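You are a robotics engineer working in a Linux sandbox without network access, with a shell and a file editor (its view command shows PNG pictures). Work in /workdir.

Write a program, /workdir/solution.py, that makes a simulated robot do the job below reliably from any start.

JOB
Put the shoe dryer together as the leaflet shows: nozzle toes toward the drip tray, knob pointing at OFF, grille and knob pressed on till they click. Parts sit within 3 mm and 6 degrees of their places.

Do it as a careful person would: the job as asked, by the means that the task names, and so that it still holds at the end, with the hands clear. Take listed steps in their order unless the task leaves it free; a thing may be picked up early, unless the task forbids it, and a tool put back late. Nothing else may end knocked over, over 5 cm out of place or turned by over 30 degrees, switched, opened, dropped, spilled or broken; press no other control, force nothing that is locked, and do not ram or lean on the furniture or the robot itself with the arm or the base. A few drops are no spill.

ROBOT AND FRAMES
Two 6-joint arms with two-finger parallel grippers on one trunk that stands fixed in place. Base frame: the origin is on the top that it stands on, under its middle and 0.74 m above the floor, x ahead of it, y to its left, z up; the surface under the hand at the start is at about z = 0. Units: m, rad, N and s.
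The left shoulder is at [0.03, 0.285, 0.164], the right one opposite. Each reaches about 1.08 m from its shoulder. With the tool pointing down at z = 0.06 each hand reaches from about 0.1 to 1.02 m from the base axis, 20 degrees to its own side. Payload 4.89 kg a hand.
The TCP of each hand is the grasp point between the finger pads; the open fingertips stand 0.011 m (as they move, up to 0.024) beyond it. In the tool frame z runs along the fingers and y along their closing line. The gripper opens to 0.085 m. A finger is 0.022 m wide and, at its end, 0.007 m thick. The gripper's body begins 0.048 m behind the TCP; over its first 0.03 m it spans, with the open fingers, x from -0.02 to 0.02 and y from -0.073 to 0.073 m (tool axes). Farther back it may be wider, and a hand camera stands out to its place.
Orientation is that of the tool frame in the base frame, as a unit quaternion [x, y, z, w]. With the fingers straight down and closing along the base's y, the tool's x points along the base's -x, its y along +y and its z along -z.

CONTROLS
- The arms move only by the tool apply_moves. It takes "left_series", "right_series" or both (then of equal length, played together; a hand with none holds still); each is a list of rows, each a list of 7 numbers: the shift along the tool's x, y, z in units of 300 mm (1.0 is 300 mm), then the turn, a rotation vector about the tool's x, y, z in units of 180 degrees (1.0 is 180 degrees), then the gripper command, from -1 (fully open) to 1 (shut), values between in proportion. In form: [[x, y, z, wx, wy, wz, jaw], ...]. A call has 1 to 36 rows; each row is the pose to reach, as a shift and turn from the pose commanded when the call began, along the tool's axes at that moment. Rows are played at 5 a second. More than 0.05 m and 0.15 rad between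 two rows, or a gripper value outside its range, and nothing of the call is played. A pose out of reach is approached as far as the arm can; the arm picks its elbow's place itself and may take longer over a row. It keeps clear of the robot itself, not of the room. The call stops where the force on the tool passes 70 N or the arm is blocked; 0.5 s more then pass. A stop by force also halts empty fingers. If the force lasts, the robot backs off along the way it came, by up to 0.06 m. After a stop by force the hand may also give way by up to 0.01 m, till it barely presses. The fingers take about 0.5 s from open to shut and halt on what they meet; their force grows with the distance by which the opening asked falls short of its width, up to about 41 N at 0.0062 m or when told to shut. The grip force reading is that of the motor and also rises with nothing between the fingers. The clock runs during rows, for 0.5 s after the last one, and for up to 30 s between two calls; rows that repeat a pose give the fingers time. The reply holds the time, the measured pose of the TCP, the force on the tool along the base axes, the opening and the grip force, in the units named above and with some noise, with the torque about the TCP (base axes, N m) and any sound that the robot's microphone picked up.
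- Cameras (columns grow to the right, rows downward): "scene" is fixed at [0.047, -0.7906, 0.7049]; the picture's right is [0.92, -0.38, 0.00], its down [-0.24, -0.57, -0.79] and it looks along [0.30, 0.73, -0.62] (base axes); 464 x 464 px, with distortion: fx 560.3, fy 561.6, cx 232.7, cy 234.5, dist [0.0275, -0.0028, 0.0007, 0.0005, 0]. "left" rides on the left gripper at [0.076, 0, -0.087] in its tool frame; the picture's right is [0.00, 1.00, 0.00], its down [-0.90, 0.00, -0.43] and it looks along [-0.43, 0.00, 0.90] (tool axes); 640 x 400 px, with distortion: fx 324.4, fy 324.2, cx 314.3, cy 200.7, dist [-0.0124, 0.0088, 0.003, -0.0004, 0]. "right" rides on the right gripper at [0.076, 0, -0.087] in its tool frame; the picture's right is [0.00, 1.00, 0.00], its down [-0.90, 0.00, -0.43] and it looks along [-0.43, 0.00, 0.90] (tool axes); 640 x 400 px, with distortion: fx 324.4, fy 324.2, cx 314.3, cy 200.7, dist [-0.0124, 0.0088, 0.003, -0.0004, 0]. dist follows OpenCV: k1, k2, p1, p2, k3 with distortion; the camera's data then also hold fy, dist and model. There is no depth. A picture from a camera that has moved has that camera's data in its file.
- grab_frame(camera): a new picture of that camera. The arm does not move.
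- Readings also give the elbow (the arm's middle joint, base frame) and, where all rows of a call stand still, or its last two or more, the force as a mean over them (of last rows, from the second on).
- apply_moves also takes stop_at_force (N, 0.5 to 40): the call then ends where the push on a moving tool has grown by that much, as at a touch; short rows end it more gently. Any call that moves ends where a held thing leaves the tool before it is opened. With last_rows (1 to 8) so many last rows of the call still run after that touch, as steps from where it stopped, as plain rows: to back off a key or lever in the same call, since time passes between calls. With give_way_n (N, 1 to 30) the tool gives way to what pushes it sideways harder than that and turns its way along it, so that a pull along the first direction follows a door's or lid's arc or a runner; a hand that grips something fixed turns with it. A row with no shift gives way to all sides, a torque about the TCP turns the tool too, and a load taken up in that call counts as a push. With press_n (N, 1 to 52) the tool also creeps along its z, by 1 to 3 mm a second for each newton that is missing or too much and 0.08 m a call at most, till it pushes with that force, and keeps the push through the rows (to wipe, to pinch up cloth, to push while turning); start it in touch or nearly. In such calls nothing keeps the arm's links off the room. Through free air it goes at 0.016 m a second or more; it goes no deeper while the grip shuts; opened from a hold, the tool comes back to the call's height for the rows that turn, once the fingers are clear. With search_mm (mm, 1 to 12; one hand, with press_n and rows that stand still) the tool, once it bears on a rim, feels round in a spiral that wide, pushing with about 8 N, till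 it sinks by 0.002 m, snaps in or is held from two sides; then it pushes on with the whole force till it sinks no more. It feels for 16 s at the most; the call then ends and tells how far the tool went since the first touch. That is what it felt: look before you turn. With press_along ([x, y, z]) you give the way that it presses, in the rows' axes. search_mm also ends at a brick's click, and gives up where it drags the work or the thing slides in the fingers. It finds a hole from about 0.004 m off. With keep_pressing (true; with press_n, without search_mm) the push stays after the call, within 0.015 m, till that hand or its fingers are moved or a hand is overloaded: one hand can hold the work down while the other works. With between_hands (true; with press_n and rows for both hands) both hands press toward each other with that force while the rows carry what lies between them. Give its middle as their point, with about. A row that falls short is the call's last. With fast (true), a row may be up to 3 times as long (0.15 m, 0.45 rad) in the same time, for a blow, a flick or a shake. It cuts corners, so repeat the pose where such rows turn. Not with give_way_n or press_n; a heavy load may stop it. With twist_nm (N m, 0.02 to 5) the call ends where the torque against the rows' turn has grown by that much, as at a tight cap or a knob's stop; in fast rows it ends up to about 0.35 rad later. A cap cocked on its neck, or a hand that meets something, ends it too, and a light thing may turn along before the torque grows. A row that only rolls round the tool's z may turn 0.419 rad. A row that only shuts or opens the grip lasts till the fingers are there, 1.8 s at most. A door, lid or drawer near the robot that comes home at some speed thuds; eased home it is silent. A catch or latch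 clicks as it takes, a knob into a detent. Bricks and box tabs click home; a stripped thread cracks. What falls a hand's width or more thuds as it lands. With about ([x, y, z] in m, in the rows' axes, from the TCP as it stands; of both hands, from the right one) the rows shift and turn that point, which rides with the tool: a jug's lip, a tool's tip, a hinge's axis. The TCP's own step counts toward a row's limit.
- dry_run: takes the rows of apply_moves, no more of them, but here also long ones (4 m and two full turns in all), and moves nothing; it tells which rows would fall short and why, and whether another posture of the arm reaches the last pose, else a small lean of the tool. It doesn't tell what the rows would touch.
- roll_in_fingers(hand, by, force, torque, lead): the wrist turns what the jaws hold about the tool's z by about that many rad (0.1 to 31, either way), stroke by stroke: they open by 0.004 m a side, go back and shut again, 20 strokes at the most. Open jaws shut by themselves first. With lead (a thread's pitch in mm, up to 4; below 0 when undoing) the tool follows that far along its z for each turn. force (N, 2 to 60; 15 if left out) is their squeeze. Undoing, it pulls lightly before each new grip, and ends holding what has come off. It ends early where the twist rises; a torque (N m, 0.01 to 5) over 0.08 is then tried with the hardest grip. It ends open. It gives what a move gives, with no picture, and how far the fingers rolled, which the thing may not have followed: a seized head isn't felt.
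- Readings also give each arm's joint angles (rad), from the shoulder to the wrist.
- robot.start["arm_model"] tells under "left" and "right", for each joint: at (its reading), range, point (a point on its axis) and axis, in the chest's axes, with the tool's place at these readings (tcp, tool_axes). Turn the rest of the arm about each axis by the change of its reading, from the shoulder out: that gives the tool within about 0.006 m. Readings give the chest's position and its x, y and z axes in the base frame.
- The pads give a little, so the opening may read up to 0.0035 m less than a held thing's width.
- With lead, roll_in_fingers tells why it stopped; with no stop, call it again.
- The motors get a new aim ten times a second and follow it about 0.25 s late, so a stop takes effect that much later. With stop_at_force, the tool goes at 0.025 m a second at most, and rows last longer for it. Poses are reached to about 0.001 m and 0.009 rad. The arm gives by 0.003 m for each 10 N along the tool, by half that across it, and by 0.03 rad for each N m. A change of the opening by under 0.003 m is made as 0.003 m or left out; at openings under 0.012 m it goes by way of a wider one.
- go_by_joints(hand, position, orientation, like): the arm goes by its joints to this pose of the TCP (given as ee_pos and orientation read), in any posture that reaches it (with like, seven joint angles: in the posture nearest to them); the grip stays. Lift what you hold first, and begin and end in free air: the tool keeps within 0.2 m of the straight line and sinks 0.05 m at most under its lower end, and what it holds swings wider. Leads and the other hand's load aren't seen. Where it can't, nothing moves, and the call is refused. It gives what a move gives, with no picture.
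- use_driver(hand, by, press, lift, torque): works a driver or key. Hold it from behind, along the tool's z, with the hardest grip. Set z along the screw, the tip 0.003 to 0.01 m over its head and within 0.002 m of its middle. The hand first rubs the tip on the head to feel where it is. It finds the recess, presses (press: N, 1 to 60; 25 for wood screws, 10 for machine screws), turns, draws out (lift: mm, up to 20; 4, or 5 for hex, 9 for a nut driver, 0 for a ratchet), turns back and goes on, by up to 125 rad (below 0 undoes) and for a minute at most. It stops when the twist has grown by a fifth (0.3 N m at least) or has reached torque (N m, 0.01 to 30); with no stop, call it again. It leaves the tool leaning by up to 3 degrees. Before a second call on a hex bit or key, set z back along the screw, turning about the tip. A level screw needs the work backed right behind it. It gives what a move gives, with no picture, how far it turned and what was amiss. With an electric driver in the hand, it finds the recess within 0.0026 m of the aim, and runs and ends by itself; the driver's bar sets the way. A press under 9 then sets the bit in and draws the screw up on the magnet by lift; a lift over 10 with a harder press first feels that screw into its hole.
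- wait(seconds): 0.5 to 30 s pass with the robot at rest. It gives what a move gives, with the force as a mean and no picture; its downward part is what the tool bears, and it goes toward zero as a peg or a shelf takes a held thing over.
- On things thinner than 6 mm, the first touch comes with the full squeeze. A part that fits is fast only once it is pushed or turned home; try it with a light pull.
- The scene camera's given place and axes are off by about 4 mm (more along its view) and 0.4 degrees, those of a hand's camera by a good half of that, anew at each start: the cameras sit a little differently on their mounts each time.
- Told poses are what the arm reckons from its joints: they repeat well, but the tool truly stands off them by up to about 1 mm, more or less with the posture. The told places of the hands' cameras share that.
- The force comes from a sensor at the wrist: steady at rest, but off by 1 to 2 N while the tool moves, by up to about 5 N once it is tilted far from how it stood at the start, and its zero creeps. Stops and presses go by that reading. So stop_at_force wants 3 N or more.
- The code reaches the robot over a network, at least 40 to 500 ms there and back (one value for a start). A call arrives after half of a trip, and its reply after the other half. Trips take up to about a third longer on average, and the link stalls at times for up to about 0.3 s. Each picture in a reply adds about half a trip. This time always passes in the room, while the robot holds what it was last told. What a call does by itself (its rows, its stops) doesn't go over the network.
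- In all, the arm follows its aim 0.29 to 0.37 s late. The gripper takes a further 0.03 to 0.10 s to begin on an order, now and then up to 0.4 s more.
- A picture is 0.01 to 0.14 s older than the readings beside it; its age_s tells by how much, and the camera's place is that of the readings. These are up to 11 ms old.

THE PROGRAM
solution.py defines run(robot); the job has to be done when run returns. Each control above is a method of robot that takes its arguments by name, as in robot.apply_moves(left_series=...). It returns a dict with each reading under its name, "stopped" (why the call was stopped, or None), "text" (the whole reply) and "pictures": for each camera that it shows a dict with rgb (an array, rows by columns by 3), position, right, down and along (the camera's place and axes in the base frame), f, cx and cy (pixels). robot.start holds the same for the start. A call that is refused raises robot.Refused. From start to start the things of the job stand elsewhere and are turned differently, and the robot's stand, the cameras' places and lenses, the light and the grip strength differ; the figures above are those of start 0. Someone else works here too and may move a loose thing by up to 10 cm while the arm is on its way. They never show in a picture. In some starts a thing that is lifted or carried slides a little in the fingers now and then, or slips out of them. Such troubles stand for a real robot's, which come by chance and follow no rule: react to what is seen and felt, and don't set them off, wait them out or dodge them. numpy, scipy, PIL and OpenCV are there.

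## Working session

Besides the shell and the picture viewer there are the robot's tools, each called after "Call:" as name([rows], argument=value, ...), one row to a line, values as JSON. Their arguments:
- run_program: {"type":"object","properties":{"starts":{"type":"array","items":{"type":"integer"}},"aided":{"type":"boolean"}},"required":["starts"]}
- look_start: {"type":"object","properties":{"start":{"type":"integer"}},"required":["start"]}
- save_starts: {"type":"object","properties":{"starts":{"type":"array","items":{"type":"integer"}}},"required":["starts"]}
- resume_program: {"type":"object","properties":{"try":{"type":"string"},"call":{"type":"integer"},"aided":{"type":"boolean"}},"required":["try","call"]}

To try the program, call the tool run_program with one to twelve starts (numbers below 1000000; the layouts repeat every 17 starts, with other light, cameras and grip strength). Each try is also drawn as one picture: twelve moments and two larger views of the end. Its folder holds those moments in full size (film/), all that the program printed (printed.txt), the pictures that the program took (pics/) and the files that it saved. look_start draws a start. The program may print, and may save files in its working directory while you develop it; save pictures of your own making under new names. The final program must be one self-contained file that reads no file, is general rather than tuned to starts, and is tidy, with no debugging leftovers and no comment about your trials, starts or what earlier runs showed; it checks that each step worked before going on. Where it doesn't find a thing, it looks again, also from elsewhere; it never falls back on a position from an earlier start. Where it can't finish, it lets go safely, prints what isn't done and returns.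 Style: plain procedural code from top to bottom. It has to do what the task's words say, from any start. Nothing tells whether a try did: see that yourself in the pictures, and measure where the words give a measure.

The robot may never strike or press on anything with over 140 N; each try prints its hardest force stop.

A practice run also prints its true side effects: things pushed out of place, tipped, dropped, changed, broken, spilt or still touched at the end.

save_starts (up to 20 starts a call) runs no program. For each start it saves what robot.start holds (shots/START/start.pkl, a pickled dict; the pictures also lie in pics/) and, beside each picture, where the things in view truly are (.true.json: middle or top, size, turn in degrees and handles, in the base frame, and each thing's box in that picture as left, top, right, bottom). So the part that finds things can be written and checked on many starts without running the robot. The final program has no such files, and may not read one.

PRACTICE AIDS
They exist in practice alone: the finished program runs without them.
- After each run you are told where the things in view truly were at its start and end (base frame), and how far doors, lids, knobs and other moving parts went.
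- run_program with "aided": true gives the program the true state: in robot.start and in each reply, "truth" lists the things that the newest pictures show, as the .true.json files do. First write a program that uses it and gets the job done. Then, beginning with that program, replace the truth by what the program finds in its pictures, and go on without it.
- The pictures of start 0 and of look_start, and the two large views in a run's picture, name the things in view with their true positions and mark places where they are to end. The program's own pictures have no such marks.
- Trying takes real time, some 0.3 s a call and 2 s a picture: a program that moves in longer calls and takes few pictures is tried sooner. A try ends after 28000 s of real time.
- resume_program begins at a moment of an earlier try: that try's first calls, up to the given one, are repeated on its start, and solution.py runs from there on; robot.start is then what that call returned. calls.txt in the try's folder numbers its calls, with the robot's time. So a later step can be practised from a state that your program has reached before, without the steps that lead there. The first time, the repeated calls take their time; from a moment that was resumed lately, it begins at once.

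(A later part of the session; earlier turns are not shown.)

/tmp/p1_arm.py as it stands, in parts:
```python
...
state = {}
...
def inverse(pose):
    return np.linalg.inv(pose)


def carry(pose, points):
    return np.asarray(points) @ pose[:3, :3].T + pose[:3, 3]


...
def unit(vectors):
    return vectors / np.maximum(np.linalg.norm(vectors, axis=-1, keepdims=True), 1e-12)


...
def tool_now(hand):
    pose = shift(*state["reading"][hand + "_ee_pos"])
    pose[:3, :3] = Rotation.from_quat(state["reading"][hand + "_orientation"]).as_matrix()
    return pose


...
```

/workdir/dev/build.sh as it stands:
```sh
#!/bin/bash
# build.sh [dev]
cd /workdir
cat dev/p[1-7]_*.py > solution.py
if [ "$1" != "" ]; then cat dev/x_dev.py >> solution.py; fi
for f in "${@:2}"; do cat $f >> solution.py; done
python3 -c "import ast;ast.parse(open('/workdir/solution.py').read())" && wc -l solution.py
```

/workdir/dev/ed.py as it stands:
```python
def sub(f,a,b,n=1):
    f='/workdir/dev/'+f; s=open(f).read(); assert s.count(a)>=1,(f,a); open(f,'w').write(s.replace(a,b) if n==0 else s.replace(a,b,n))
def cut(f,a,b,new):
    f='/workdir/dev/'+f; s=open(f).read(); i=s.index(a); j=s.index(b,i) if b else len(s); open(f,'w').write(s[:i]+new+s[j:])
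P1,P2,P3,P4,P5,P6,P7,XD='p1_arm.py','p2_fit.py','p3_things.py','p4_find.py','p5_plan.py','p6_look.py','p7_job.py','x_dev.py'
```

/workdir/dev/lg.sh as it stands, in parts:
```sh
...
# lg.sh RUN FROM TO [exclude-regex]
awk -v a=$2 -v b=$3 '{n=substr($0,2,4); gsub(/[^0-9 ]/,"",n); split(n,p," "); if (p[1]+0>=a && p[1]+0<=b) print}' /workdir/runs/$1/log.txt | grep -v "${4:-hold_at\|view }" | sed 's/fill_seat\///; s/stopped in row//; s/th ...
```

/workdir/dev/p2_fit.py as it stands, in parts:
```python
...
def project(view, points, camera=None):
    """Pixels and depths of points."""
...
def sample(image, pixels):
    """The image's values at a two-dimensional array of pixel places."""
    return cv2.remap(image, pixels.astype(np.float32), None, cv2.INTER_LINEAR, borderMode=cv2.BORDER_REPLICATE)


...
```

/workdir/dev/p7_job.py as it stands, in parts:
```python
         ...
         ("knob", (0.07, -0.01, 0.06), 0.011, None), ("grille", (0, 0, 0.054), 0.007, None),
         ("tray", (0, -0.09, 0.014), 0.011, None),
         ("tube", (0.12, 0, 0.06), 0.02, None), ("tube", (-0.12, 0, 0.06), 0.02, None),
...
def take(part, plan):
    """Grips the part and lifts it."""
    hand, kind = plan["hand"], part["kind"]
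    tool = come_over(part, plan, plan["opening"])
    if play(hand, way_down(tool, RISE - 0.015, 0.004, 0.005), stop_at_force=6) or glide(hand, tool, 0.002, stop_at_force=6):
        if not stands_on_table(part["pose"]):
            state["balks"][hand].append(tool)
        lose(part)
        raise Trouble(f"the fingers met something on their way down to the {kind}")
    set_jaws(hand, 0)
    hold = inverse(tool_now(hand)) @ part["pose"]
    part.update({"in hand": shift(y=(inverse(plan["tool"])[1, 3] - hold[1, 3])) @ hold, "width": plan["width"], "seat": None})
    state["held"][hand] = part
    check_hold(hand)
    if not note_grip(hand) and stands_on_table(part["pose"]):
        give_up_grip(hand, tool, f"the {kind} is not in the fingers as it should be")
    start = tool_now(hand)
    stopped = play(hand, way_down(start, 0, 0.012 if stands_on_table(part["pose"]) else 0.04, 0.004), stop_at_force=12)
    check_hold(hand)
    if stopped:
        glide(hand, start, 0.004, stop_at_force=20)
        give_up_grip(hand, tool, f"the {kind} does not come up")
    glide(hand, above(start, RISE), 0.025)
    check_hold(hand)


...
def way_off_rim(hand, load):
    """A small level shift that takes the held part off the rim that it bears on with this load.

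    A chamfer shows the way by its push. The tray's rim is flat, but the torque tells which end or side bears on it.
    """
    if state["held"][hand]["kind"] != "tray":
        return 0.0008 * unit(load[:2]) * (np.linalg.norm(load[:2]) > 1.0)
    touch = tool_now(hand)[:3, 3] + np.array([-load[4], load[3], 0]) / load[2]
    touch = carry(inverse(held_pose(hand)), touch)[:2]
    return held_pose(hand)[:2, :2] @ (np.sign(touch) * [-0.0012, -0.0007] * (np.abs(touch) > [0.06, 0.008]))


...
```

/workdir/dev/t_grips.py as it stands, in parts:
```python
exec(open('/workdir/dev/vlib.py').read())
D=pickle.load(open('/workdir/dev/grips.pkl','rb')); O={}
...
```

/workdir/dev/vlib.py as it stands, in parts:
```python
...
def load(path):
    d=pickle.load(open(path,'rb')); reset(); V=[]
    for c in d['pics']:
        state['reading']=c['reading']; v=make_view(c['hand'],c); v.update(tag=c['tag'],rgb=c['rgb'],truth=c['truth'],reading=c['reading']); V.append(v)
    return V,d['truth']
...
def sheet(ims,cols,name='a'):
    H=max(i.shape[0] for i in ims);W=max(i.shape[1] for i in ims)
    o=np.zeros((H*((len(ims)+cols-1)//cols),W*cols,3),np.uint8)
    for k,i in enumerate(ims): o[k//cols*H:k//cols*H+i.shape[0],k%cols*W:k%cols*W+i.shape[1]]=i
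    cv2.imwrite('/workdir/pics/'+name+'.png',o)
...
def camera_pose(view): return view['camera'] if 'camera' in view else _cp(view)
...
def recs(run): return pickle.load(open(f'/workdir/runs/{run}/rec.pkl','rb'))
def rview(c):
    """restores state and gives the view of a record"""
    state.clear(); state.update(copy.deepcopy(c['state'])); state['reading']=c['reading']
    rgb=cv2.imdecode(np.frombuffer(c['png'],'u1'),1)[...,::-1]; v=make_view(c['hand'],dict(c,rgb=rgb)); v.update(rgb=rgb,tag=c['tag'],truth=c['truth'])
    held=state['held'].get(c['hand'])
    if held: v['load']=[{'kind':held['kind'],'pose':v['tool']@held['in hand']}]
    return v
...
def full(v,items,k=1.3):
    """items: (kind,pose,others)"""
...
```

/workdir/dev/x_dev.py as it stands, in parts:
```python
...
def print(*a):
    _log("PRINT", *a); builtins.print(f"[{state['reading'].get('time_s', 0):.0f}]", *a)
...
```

Call:
run_program(starts=[1,2,3,4,5,6], aided=true)

```text
start 1: the program ran to its end; ended at 242 s after 115 calls; force stops 0; side effects: none; picture: runs/025_start1/film.png
truly, at the start (base frame, m): dryer body middle [0.283, 0.043, 0.04], turned -88.0 degrees; fan wheel middle [0.097, -0.133, 0.014], turned 9.0 degrees; charcoal filter middle [0.177, 0.339, 0.027], turned 3.0 degrees; drip tray middle [0.29, 0.404, 0.011], turned -68.0 degrees; air tube middle [0.459, 0.058, 0.048], turned -26.0 degrees; air tube middle [0.455, 0.24, 0.048], turned -24.0 degrees; air tube middle [0.479, -0.102, 0.048], turned 149.0 degrees; air tube middle [0.452, 0.397, 0.048], turned -168.0 degrees; shoe nozzle middle [0.397, -0.197, 0.049], turned 136.0 degrees; shoe nozzle middle [0.36, -0.345, 0.049], turned -37.0 degrees; fan grille middle [0.127, -0.254, 0.012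], turned -125.0 degrees; timer knob middle [0.2, -0.381, 0.01], turned -4.0 degrees; dryer leaflet middle [0.617, 0.053, 0.133], turned -90.0 degrees
truly, at the end (base frame, m): dryer body middle [0.283, 0.043, 0.04], turned -88.0 degrees; fan wheel middle [0.097, -0.133, 0.014], turned 9.0 degrees; charcoal filter middle [0.177, 0.339, 0.027], turned 3.0 degrees; drip tray middle [0.224, 0.041, 0.025], turned -89.0 degrees; air tube middle [0.459, 0.058, 0.048], turned -26.0 degrees; air tube middle [0.455, 0.24, 0.048], turned -24.0 degrees; air tube middle [0.479, -0.102, 0.048], turned 149.0 degrees; air tube middle [0.452, 0.397, 0.048], turned -168.0 degrees; shoe nozzle middle [0.397, -0.197, 0.049], turned 136.0 degrees; shoe nozzle middle [0.36, -0.345, 0.049], turned -37.0 degrees; fan grille middle [0.127, -0.254, 0.012], turned -125.0 degrees; timer knob middle [0.2, -0.381, 0.01], turned -4.0 degrees; dryer leaflet middle [0.617, 0.053, 0.133], turned -90.0 degrees
[117] misplace 0.006 0 0
[124] the tray is not seen in its seat
[136] the tray is not in its place
[242] The shoe dryer is put together.
pecks {'tray': 1} views 41 calls 115 real 212 cpu 34

start 2: the program ran to its end; ended at 309 s after 130 calls; force stops 0; side effects: none; picture: runs/025_start2/film.png
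truly, at the start (base frame, m): dryer body middle [0.304, -0.052, 0.04], turned -91.0 degrees; fan wheel middle [0.483, -0.354, 0.014], turned -7.0 degrees; charcoal filter middle [0.536, 0.232, 0.027], turned -128.0 degrees; drip tray middle [0.259, 0.277, 0.011], turned -77.0 degrees; air tube middle [0.354, 0.402, 0.048], turned -94.0 degrees; air tube middle [0.366, 0.327, 0.048], turned 113.0 degrees; air tube middle [0.15, 0.322, 0.048], turned 80.0 degrees; air tube middle [0.544, 0.306, 0.048], turned 0.0 degrees; shoe nozzle middle [0.328, -0.332, 0.049], turned 133.0 degrees; shoe nozzle middle [0.357, -0.48, 0.049], turned 84.0 degrees; timer knob middle [0.208, -0.419, 0.01], turned 8.0 degrees; dryer leaflet middle [0.563, -0.061, 0.133], turned -91.0 degrees
truly, at the end (base frame, m): dryer body middle [0.304, -0.052, 0.04], turned -91.0 degrees; fan wheel middle [0.483, -0.354, 0.014], turned -7.0 degrees; charcoal filter middle [0.536, 0.232, 0.027], turned -128.0 degrees; drip tray middle [0.245, -0.051, 0.025], turned -91.0 degrees; air tube middle [0.366, 0.327, 0.048], turned 113.0 degrees; air tube middle [0.15, 0.322, 0.048], turned 80.0 degrees; air tube middle [0.544, 0.306, 0.048], turned 0.0 degrees; shoe nozzle middle [0.328, -0.332, 0.049], turned 133.0 degrees; shoe nozzle middle [0.357, -0.48, 0.049], turned 84.0 degrees; fan grille middle [0.116, -0.293, 0.012], turned 92.0 degrees; timer knob middle [0.208, -0.419, 0.01], turned 8.0 degrees
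[138] misplace -0.025 0 0
[148] the tray is not seen in its seat
[163] the tray is not in its place
[309] The shoe dryer is put together.
pecks {'tray': 104} views 45 calls 130 real 256 cpu 33

start 3: the program ran to its end; ended at 302 s after 129 calls; force stops 0; side effects: none; picture: runs/025_start3/film.png
truly, at the start (base frame, m): dryer body middle [0.283, -0.074, 0.04], turned -95.0 degrees; fan wheel middle [0.075, -0.283, 0.014], turned -157.0 degrees; charcoal filter middle [0.432, 0.142, 0.027], turned 175.0 degrees; drip tray middle [0.107, 0.201, 0.011], turned -101.0 degrees; air tube middle [0.492, 0.274, 0.048], turned -7.0 degrees; air tube middle [0.44, 0.01, 0.048], turned -159.0 degrees; air tube middle [0.373, 0.295, 0.048], turned -148.0 degrees; air tube middle [0.387, 0.221, 0.048], turned -86.0 degrees; shoe nozzle middle [0.448, -0.259, 0.049], turned -42.0 degrees; shoe nozzle middle [0.401, -0.438, 0.049], turned 0.0 degrees; fan grille middle [0.273, -0.361, 0.012], turned 62.0 degrees; timer knob middle [0.177, -0.371, 0.01], turned -44.0 degrees; dryer leaflet middle [0.617, -0.047, 0.133], turned -90.0 degrees
truly, at the end (base frame, m): dryer body middle [0.283, -0.074, 0.04], turned -95.0 degrees; fan wheel middle [0.075, -0.283, 0.014], turned -157.0 degrees; charcoal filter middle [0.432, 0.142, 0.027], turned 175.0 degrees; drip tray middle [0.224, -0.068, 0.025], turned 85.0 degrees; air tube middle [0.492, 0.274, 0.048], turned -7.0 degrees; air tube middle [0.44, 0.01, 0.048], turned -159.0 degrees; air tube middle [0.373, 0.295, 0.048], turned -148.0 degrees; air tube middle [0.387, 0.221, 0.048], turned -86.0 degrees; shoe nozzle middle [0.448, -0.259, 0.049], turned -42.0 degrees; shoe nozzle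 middle [0.401, -0.438, 0.049], turned 0.0 degrees; fan grille middle [0.273, -0.361, 0.012], turned 62.0 degrees; timer knob middle [0.177, -0.371, 0.01], turned -44.0 degrees
[139] misplace 0 -0.006 0
[148] the tray is not seen in its seat
[162] the tray does not sit right
[302] The shoe dryer is put together.
pecks {'tray': 1} views 40 calls 129 real 258 cpu 24

start 4: the program ran to its end; ended at 286 s after 124 calls; force stops 0; side effects: none; picture: runs/025_start4/film.png
truly, at the start (base frame, m): dryer body middle [0.303, -0.047, 0.04], turned -90.0 degrees; charcoal filter middle [0.185, 0.382, 0.027], turned 90.0 degrees; drip tray middle [0.202, 0.211, 0.011], turned 25.0 degrees; air tube middle [0.371, 0.333, 0.048], turned -13.0 degrees; air tube middle [0.447, -0.038, 0.048], turned -162.0 degrees; air tube middle [0.439, 0.098, 0.048], turned -44.0 degrees; air tube middle [0.445, 0.23, 0.048], turned 115.0 degrees; shoe nozzle middle [0.438, -0.3, 0.049], turned 85.0 degrees; shoe nozzle middle [0.444, -0.405, 0.049], turned -66.0 degrees; fan grille middle [0.229, -0.417, 0.012], turned 170.0 degrees; timer knob middle [0.427, -0.521, 0.01], turned 45.0 degrees; dryer leaflet middle [0.617, -0.047, 0.133], turned -90.0 degrees
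truly, at the end (base frame, m): dryer body middle [0.303, -0.047, 0.04], turned -90.0 degrees; fan wheel middle [0.156, -0.148, 0.014], turned -155.0 degrees; charcoal filter middle [0.185, 0.382, 0.027], turned 90.0 degrees; drip tray middle [0.243, -0.047, 0.025], turned 90.0 degrees; air tube middle [0.371, 0.333, 0.048], turned -13.0 degrees; air tube middle [0.447, -0.038, 0.048], turned -162.0 degrees; air tube middle [0.439, 0.098, 0.048], turned -44.0 degrees; air tube middle [0.445, 0.23, 0.048], turned 115.0 degrees; shoe nozzle middle [0.438, -0.3, 0.049], turned 85.0 degrees; shoe nozzle middle [0.444, -0.405, 0.049], turned -66.0 degrees; fan grille middle [0.229, -0.417, 0.012], turned 170.0 degrees; timer knob middle [0.427, -0.521, 0.01], turned 45.0 degrees
[149] misplace 0.06 0 0
[157] the tray is not seen in its seat
[171] the tray is not in its place
[286] The shoe dryer is put together.
pecks {'tray': 1} views 44 calls 124 real 260 cpu 43

start 5: the program ran to its end; ended at 360 s after 159 calls; force stops 0; side effects: none; picture: runs/025_start5/film.png
truly, at the start (base frame, m): dryer body middle [0.303, 0.053, 0.04], turned -90.0 degrees; fan wheel middle [0.354, -0.205, 0.014], turned -9.0 degrees; charcoal filter middle [0.455, 0.4, 0.027], turned 106.0 degrees; drip tray middle [0.24, 0.384, 0.011], turned -75.0 degrees; air tube middle [0.453, -0.016, 0.048], turned 141.0 degrees; air tube middle [0.109, 0.17, 0.048], turned 151.0 degrees; air tube middle [0.409, 0.268, 0.048], turned -180.0 degrees; air tube middle [0.441, 0.058, 0.048], turned -5.0 degrees; shoe nozzle middle [0.443, -0.191, 0.049], turned -7.0 degrees; shoe nozzle middle [0.504, -0.33, 0.049], turned -167.0 degrees; fan grille middle [0.199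, -0.208, 0.012], turned -49.0 degrees; timer knob middle [0.362, -0.329, 0.01], turned -56.0 degrees; dryer leaflet middle [0.617, 0.053, 0.133], turned -90.0 degrees
truly, at the end (base frame, m): dryer body middle [0.303, 0.053, 0.04], turned -90.0 degrees; fan wheel middle [0.354, -0.205, 0.014], turned -9.0 degrees; charcoal filter middle [0.455, 0.4, 0.027], turned 106.0 degrees; drip tray middle [0.244, 0.053, 0.025], turned -90.0 degrees; air tube middle [0.453, -0.016, 0.048], turned 141.0 degrees; air tube middle [0.109, 0.17, 0.048], turned 151.0 degrees; air tube middle [0.409, 0.268, 0.048], turned -180.0 degrees; air tube middle [0.441, 0.058, 0.048], turned -5.0 degrees; shoe nozzle middle [0.443, -0.191, 0.049], turned -7.0 degrees; shoe nozzle middle [0.504, -0.33, 0.049], turned -167.0 degrees; fan grille middle [0.199, -0.208, 0.012], turned -49.0 degrees; timer knob middle [0.362, -0.329, 0.01], turned -56.0 degrees; dryer leaflet middle [0.617, 0.053, 0.133], turned -90.0 degrees
[162] the tray is not in the fingers
[233] misplace 0 -0.022 0
[240] the tray is not seen in its seat
[254] the tray is not in its place
[279] the tray is not where it was
[360] The shoe dryer is put together.
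pecks {'tray': 1} views 53 calls 159 real 295 cpu 33

start 6: the program ran to its end; ended at 438 s after 176 calls; force stops 0; side effects: none; picture: runs/025_start6/film.png
truly, at the start (base frame, m): dryer body middle [0.33, -0.056, 0.04], turned -4.0 degrees; fan wheel middle [0.037, -0.28, 0.014], turned -104.0 degrees; charcoal filter middle [0.32, 0.311, 0.027], turned 63.0 degrees; drip tray middle [0.128, 0.217, 0.011], turned -143.0 degrees; air tube middle [0.477, 0.091, 0.048], turned 177.0 degrees; air tube middle [0.381, 0.236, 0.048], turned -144.0 degrees; air tube middle [0.288, 0.223, 0.048], turned -11.0 degrees; air tube middle [0.412, 0.382, 0.048], turned 125.0 degrees; shoe nozzle middle [0.246, -0.219, 0.049], turned 73.0 degrees; shoe nozzle middle [0.4, -0.291, 0.049], turned 129.0 degrees; fan grille middle [0.219, -0.349, 0.012], turned -102.0 degrees; timer knob middle [0.345, -0.465, 0.01], turned 106.0 degrees; dryer leaflet middle [0.617, -0.047, 0.133], turned -90.0 degrees
truly, at the end (base frame, m): dryer body middle [0.33, -0.056, 0.04], turned -4.0 degrees; fan wheel middle [0.037, -0.28, 0.014], turned -104.0 degrees; charcoal filter middle [0.32, 0.311, 0.027], turned 63.0 degrees; drip tray middle [0.325, -0.115, 0.025], turned 176.0 degrees; air tube middle [0.477, 0.091, 0.048], turned 177.0 degrees; air tube middle [0.381, 0.236, 0.048], turned -144.0 degrees; air tube middle [0.288, 0.223, 0.048], turned -11.0 degrees; air tube middle [0.412, 0.382, 0.048], turned 125.0 degrees; shoe nozzle middle [0.246, -0.219, 0.049], turned 73.0 degrees; shoe nozzle middle [0.4, -0.291, 0.049], turned 129.0 degrees; fan grille middle [0.219, -0.349, 0.012], turned -102.0 degrees; timer knob middle [0.345, -0.465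, 0.01], turned 106.0 degrees
[172] misplace 0 -0.012 4
[178] the tray is not seen in its seat
[190] the tray is not in its place
[279] the tray is not in the fingers
[438] The shoe dryer is put together.
pecks {'tray': 103} views 61 calls 176 real 413 cpu 100
```

```bash
cd /workdir; for r in 025_start2 025_start6; do n=$(grep -n " take tray" runs/$r/log.txt | tail -1 | cut -d: -f1); tail -n +$n runs/$r/log.txt | grep -v "view \|hold_at\|follow\|thing \|take/\|let_go\|look" | sed 's/fill_seat\///; s/stopped in row//; s/the force on the tool changed by as.*//; s/(\(left\|right\) hand)://; s/stop_at_force/saf/; s/  */ /g; s/, /,/g; s/insert\/feel_in//' | cut -c1-150 | head -30; echo; done
```

```text
[ 81 204.2] take tray [246.5,-26.7,21.9] yaw 89.1 tilt 4.3 left tilt 0 width 0.003 open 0.027 score 0.0324 goal [244.3,-50.6,14.0] yaw 88.8 tilt 0.0
[ 88 230.5] l take 21 {'saf': 6} [223.7,22.4,65.0] F [-0.1,-0.1,-0.2] T [0.01,-0.02,0.01] w 0.0276 
[ 91 234.0] grip [-0.07,0.0,0.0] [0.0,0.0,0.0] sup 0.98 seen 0.32 [245.7,-25.5,21.9] yaw 89.1 tilt 4.2 TRUE [245.0,-26.0,14.0] yaw -91.0 tilt 3
[ 92 237.8] l take 10 {'saf': 12} [222.3,23.6,100.2] F [-0.1,-0.7,-1.0] T [0.11,-0.01,0.02] w 0.0027 
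[ 96 241.6] held [-0.13,0.18,1.77] [-0.0,-0.5,0.18] [244.7,-51.0,118.5] yaw 88.8 tilt 0.6 TRUE [244.0,-51.0,117.0] yaw -91.0 tilt 1
[ 96 241.6] body [0.32,0.42,0.0] [-0.0,-0.0,-0.01] sup 0.97 seen 0.53 [334.6,-52.0,-0.0] yaw -91.2 tilt 0.0 TRUE [334.0,-53.0,0.0] yaw -91.0 tilt 0
[ 98 245.7] held [0.05,-0.06,-0.34] [0.0,-0.01,0.03] [244.2,-49.7,39.2] yaw 88.8 tilt 0.2 TRUE [244.0,-50.0,39.0] yaw -91.0 tilt 1
[ 98 245.7] body [-0.96,0.78,-0.0] [0.0,0.0,-0.32] sup 0.94 seen 0.21 [333.7,-51.3,-0.0] yaw -91.5 tilt 0.0 TRUE [334.0,-53.0,0.0] yaw -91.0 tilt 0
[101 251.7] l /glide 8 {'saf': 3.5} [223.7,1.3,62.7] F [-0.8,-0.6,0.3] T [0.0,-0.16,0.02] w 0.0027 STOP 5 
[102 253.7] l /press 4 {'press_n': 6} [223.8,1.2,62.5] F [-0.84,0.73,3.94] T [-0.07,-0.05,0.0] w 0.0027 
[103 253.7] held [-0.1,-0.09,-0.21] [-0.0,-0.35,0.03] [243.3,-49.8,23.9] yaw 88.2 tilt 0.8 TRUE [243.0,-50.0,23.0] yaw -92.0 tilt 1
[104 256.3] l insert/ 3 [224.5,1.9,64.5] F [-0.1,-0.1,-0.9] T [0.05,-0.02,0.0] w 0.0027 
[105 258.1] l /glide 7 {'saf': 3.5} [224.7,1.1,62.8] F [-0.7,-0.4,0.7] T [-0.14,-0.13,0.02] w 0.0027 STOP 4 
[106 260.2] l /press 4 {'press_n': 6} [224.7,1.4,61.8] F [-0.53,0.08,2.8] T [-0.47,-0.08,0.0] w 0.0027 
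[107 260.2] held [0.01,-0.11,0.6] [0.0,0.16,0.05] [243.9,-49.7,22.7] yaw 88.2 tilt 0.8 TRUE [244.0,-50.0,21.0] yaw -92.0 tilt 1
[108 262.7] l insert/ 3 [225.4,2.7,63.2] F [-0.6,-0.2,-1.5] T [0.06,-0.08,0.01] w 0.0027 
[109 264.3] l /glide 6 {'saf': 3.5} [225.5,2.7,62.6] F [-0.4,0.2,0.2] T [0.09,-0.11,0.01] w 0.0027 STOP 3 
[110 266.3] l /press 4 {'press_n': 6} [225.7,2.5,61.4] F [0.23,-1.14,3.66] T [0.38,-0.1,0.11] w 0.0027 
[111 266.3] held [0.06,-0.06,-1.06] [-0.0,-0.13,-0.05] [244.9,-47.6,22.2] yaw 88.2 tilt 0.5 TRUE [245.0,-48.0,20.0] yaw -92.0 tilt 1
[112 268.9] l insert/ 3 [225.8,1.7,63.8] F [-0.1,0.0,-1.0] T [0.02,-0.02,0.0] w 0.0027 
[113 270.7] l /glide 7 {'saf': 3.5} [226.1,1.4,61.3] F [-0.3,-0.3,-0.5] T [0.0,-0.07,0.09] w 0.0027 STOP 4 
[114 272.6] l /press 4 {'press_n': 6} [225.9,0.8,60.3] F [-2.48,-2.65,3.96] T [0.35,-0.12,0.15] w 0.0033 
[115 272.6] held [0.1,0.01,0.06] [0.0,0.05,-0.04] [245.2,-49.2,21.1] yaw 88.4 tilt 0.4 TRUE [245.0,-50.0,19.0] yaw -91.0 tilt 1
[116 276.5] l /press 4 {'press_n': 10,'search_mm': 4} [225.5,1.0,52.2] F [-0.87,-0.51,5.25] T [0.02,-0.04,0.08] w 0.0033 STOP 4 it sank and bears agai
[116 276.5] time_s: 276.5 left_ee_pos: [0.2255,0.001,0.0522] left_orientation: [0.717,0.697,-0.016,0.02] left_ft_force: [-0.3,-0.4,1.0] left_mean forc
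[117 276.5] held [0.48,0.09,2.96] [0.0,3.11,-0.01] [245.2,-51.1,13.5] yaw 88.5 tilt 0.6 TRUE [245.0,-51.0,14.0] yaw -91.0 tilt 0
[118 279.4] l /press 5 {'press_n': 8} [225.5,1.0,52.2] F [-1.13,1.4,6.78] T [-0.03,0.02,0.1] w 0.0027 
[121 284.5] body [0.48,-0.47,0.0] [0.0,0.0,0.03] sup 0.98 seen 0.61 [334.1,-51.7,-0.0] yaw -91.5 tilt 0.0 TRUE [334.0,-53.0,0.0] yaw -91.0 tilt 0
[121 284.5] at seat tray 0 True sup 0.97 seen 0.73 worth 0.97 [0.8,-89.6,14.1] yaw 179.4 tilt 0.2 TRUE [245.0,-51.0,14.0] yaw -91.0 tilt 0
[121 284.5] INSPECT

[131 358.1] take tray [321.4,-174.2,0.0] yaw 175.4 tilt 0.0 left tilt 0 width 0.003 open 0.027 score 0.0314 goal [325.1,-115.8,14.0] yaw 175.8 tilt 0.
[137 373.1] l take 21 {'saf': 6} [369.6,-200.2,42.0] F [0.1,-0.4,0.3] T [0.09,0.03,-0.01] w 0.0273 
[140 375.7] grip [0.18,0.0,0.0] [0.0,0.0,0.0] sup 0.97 seen 0.31 [321.5,-173.9,-0.0] yaw 175.0 tilt 0.0 TRUE [321.0,-174.0,0.0] yaw 175.0 tilt 0
[141 377.2] l take 3 {'saf': 12} [368.3,-200.0,49.4] F [0.1,0.2,-1.2] T [-0.02,-0.01,-0.02] w 0.0029 
[145 380.5] held [-0.08,0.02,-0.23] [-0.0,-0.32,0.02] [324.3,-115.7,121.2] yaw 175.8 tilt 0.8 TRUE [325.0,-116.0,120.0] yaw 176.0 tilt 0
[145 380.5] body [-0.26,-0.23,-0.0] [0.0,0.0,0.0] sup 0.96 seen 0.38 [331.4,-26.3,-0.0] yaw -4.2 tilt 0.0 TRUE [332.0,-26.0,0.0] yaw -4.0 tilt 0
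[147 383.2] held [0.11,0.03,0.39] [0.0,0.22,0.01] [325.9,-116.4,38.2] yaw 175.9 tilt 0.7 TRUE [326.0,-116.0,37.0] yaw 176.0 tilt 1
[147 383.2] body [1.3,0.16,-0.0] [0.0,0.0,0.08] sup 0.89 seen 0.11 [332.7,-26.1,-0.0] yaw -4.1 tilt 0.0 TRUE [332.0,-26.0,0.0] yaw -4.0 tilt 0
[150 387.4] l /glide 9 {'saf': 3.5} [373.4,-141.0,60.6] F [0.3,0.9,0.4] T [0.05,0.0,0.01] w 0.0029 STOP 5 
[151 388.9] l /press 4 {'press_n': 6} [373.5,-140.4,59.9] F [0.04,2.91,4.47] T [0.13,0.02,-0.01] w 0.0029 
[152 388.9] held [0.11,0.11,-0.02] [0.0,0.29,0.06] [326.0,-116.2,23.1] yaw 175.9 tilt 0.1 TRUE [326.0,-116.0,23.0] yaw 176.0 tilt 0
[153 390.5] l insert/ 3 [373.3,-141.4,61.8] F [0.1,0.2,-0.7] T [-0.02,-0.01,-0.02] w 0.0029 
[154 391.7] l /glide 7 {'saf': 3.5} [373.7,-141.7,60.8] F [0.3,-0.1,0.1] T [0.03,0.02,-0.01] w 0.0029 STOP 3 
[155 393.2] l /press 4 {'press_n': 6} [374.0,-141.9,60.7] F [-0.48,1.01,5.06] T [0.02,-0.02,0.0] w 0.0029 
[156 393.2] held [-0.03,-0.1,0.46] [0.0,-0.09,-0.07] [326.6,-117.8,23.2] yaw 175.9 tilt 0.3 TRUE [326.0,-118.0,24.0] yaw 176.0 tilt 0
[157 394.8] l insert/ 3 [372.0,-140.7,62.0] F [0.2,-0.4,-0.7] T [0.06,0.0,-0.02] w 0.0029 
[158 396.1] l /glide 7 {'saf': 3.5} [372.2,-140.2,60.2] F [0.4,1.2,0.3] T [-0.01,0.05,-0.02] w 0.0029 STOP 4 
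[159 397.6] l /press 4 {'press_n': 6} [372.2,-140.5,60.2] F [0.19,3.84,4.36] T [0.11,0.06,-0.03] w 0.0029 
[160 397.6] held [0.06,0.04,-0.54] [0.0,-0.07,0.08] [324.9,-116.2,23.3] yaw 175.7 tilt 0.0 TRUE [325.0,-116.0,23.0] yaw 176.0 tilt 0
[161 400.4] l /press 4 {'press_n': 10,'search_mm': 4} [372.2,-139.1,50.8] F [-0.68,2.69,6.13] T [0.1,0.14,-0.02] w 0.0033 STOP 4 it sank and bears aga
[161 400.4] time_s: 400.4 left_ee_pos: [0.3722,-0.1391,0.0508] left_orientation: [0.999,-0.037,0.0,0.012] left_ft_force: [0.0,-0.3,0.6] left_mean forc
[162 400.4] held [0.07,0.11,-0.88] [0.0,0.26,0.05] [324.9,-115.6,14.5] yaw 175.7 tilt 1.2 TRUE [325.0,-115.0,14.0] yaw 176.0 tilt 0
[163 402.4] l /press 5 {'press_n': 8} [372.2,-139.2,50.7] F [-0.57,0.83,6.16] T [0.14,0.16,-0.02] w 0.0033 
[166 406.6] body [-0.68,-0.12,-0.0] [0.0,-0.0,-0.01] sup 0.99 seen 0.42 [332.0,-26.2,-0.0] yaw -4.1 tilt 0.0 TRUE [332.0,-26.0,0.0] yaw -4.0 tilt 0
[166 406.6] at seat tray 0 True sup 0.93 seen 0.75 worth 0.93 [0.8,-90.7,13.9] yaw 179.7 tilt 0.3 TRUE [325.0,-115.0,14.0] yaw 176.0 tilt 0
[166 406.6] INSPECT
[169 416.4] go left False [394.7,-86.5,207.6] yaw -44.1 tilt 12.4 cpu 0.0
[174 432.9] body [-0.56,0.01,-0.0] [0.0,0.0,-0.05] sup 0.96 seen 0.92 [331.4,-26.2,-0.0] yaw -4.2 tilt 0.0 TRUE [332.0,-26.0,0.0] yaw -4.0 tilt 0
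[174 432.9] at seat tray 0 True sup 0.97 seen 0.58 worth 0.97 [-0.3,-89.5,14.0] yaw -180.0 tilt 0.1 TRUE [325.0,-115.0,14.0] yaw 176.0 tilt 0
[174 432.9] LEAVE
```

```bash
cd /workdir; export OMP_NUM_THREADS=1 OPENBLAS_NUM_THREADS=1; cat > dev/e.py <<'EOF'
exec(open('/workdir/dev/vlib.py').read())
R=recs('024_start50'); ims=[]
for k,z in ((49,.025),(48,.025)):
    v=rview(R[k]); B=R[k+1]['state']['body']['pose']
    print(carry(inverse(B),camera_pose(v)[:3,3]).round(3))
    xs=np.arange(.1,.155,.0001); ys=np.arange(-.055,-.125,-.0001)
    P=np.stack(np.meshgrid(xs,ys),-1); P=np.concatenate([P,np.full(P.shape[:2]+(1,),z)],-1)
    im=sample(v['rgb'].astype('f4'),project(v,carry(B,P.reshape(-1,3)))[0].reshape(len(ys),len(xs),2))[...,::-1].clip(0,255).astype('u1').copy()
    for y in np.arange(-.06,-.125,-.005): r=int((-.055-y)/.0001); cv2.line(im,(0,r),(25,r),(0,0,255)); cv2.putText(im,'%d'%round(y*1000),(28,r+4),0,.4,(0,0,255))
    for x in np.arange(.11,.155,.005): c=int((x-.1)/.0001); cv2.line(im,(c,699),(c,680),(0,0,255)); cv2.putText(im,'%d'%round(x*1000),(c-12,676),0,.4,(0,0,255))
    ims.append(im)
R=recs('025_start4')
best=max([k for k,c in enumerate(R) if 'body' in c['state'] and k<22],key=lambda k:-abs(carry(inverse(R[-1]['state']['body']['pose']),camera_pose(rview(R[k]))[:3,3])-[0,-.03,.3]).sum())
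v=rview(R[best]); state['mount']=R[-1]['state']['mount']; B=R[-1]['state']['body']['pose']; print(carry(inverse(B),camera_pose(v)[:3,3]).round(3))
ims.append(sample(v['rgb'].astype('f4'),project(v,carry(B,P.reshape(-1,3)))[0].reshape(len(ys),len(xs),2))[...,::-1].clip(0,255).astype('u1'))
sheet(ims,3)
EOF
python3 dev/e.py
```

```text
[ 0.125 -0.112  0.163]
[ 0.124 -0.111  0.245]
[0.001 0.002 0.315]
```

View /workdir/pics/a.png

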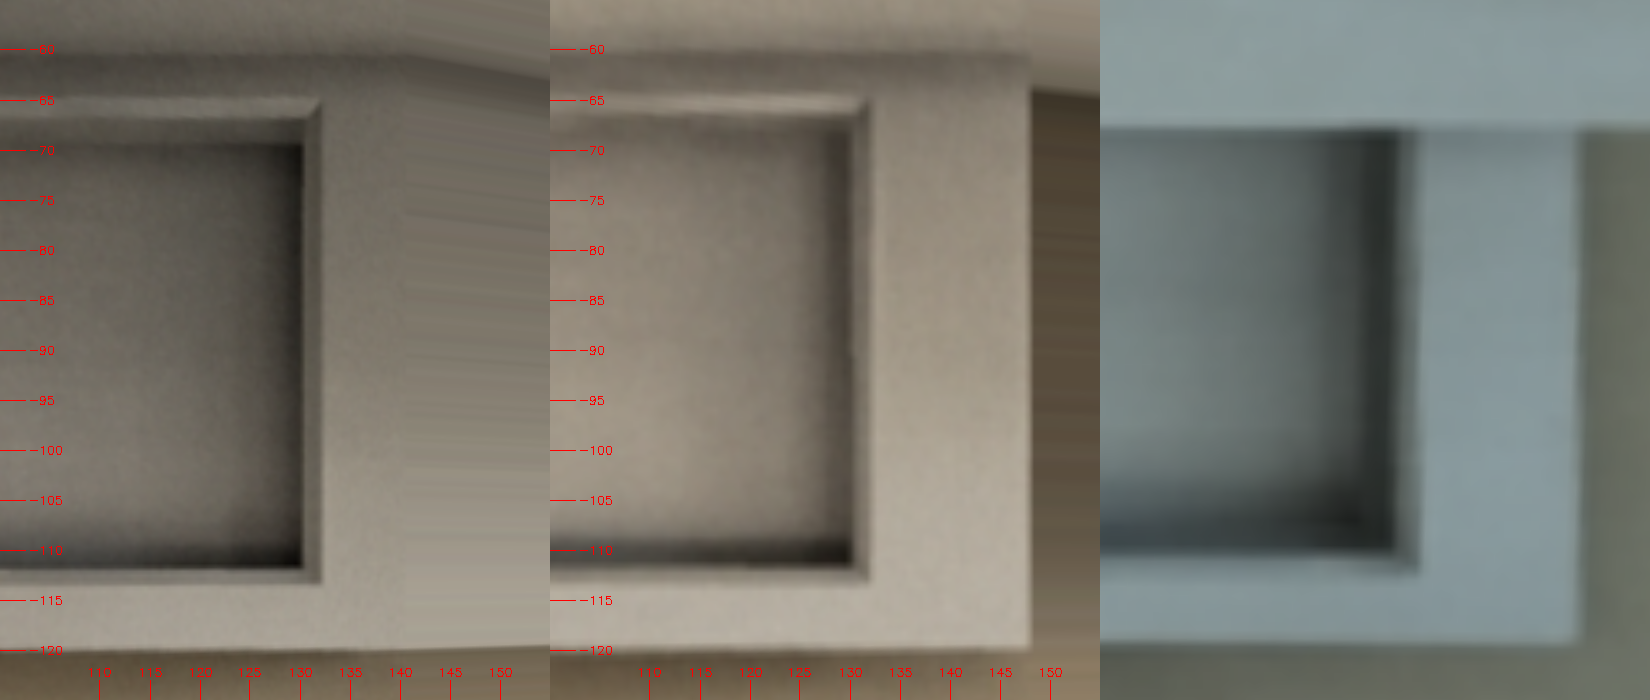

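```bash
cd /workdir; export OMP_NUM_THREADS=1 OPENBLAS_NUM_THREADS=1; cat > dev/t2.py <<'EOF'
exec(open('/workdir/dev/ed.py').read())
sub(P7,'("tray", (0, -0.09, 0.014)','("tray", (0, -0.089, 0.014)')
cut(P7,'''    A chamfer shows the way by its push.''','''    touch = tool_now(hand)''','''    A chamfer shows the way by its push. Where the tray lies flat on the rim, the torque tells which end or side does.
    """
    if np.linalg.norm(load[:2]) > 1.3 or state["held"][hand]["kind"] != "tray":
        return 0.0008 * unit(load[:2]) * (np.linalg.norm(load[:2]) > 1.0)
''')
EOF
python3 dev/t2.py; bash dev/build.sh dev
```

```text
2404 solution.py
```

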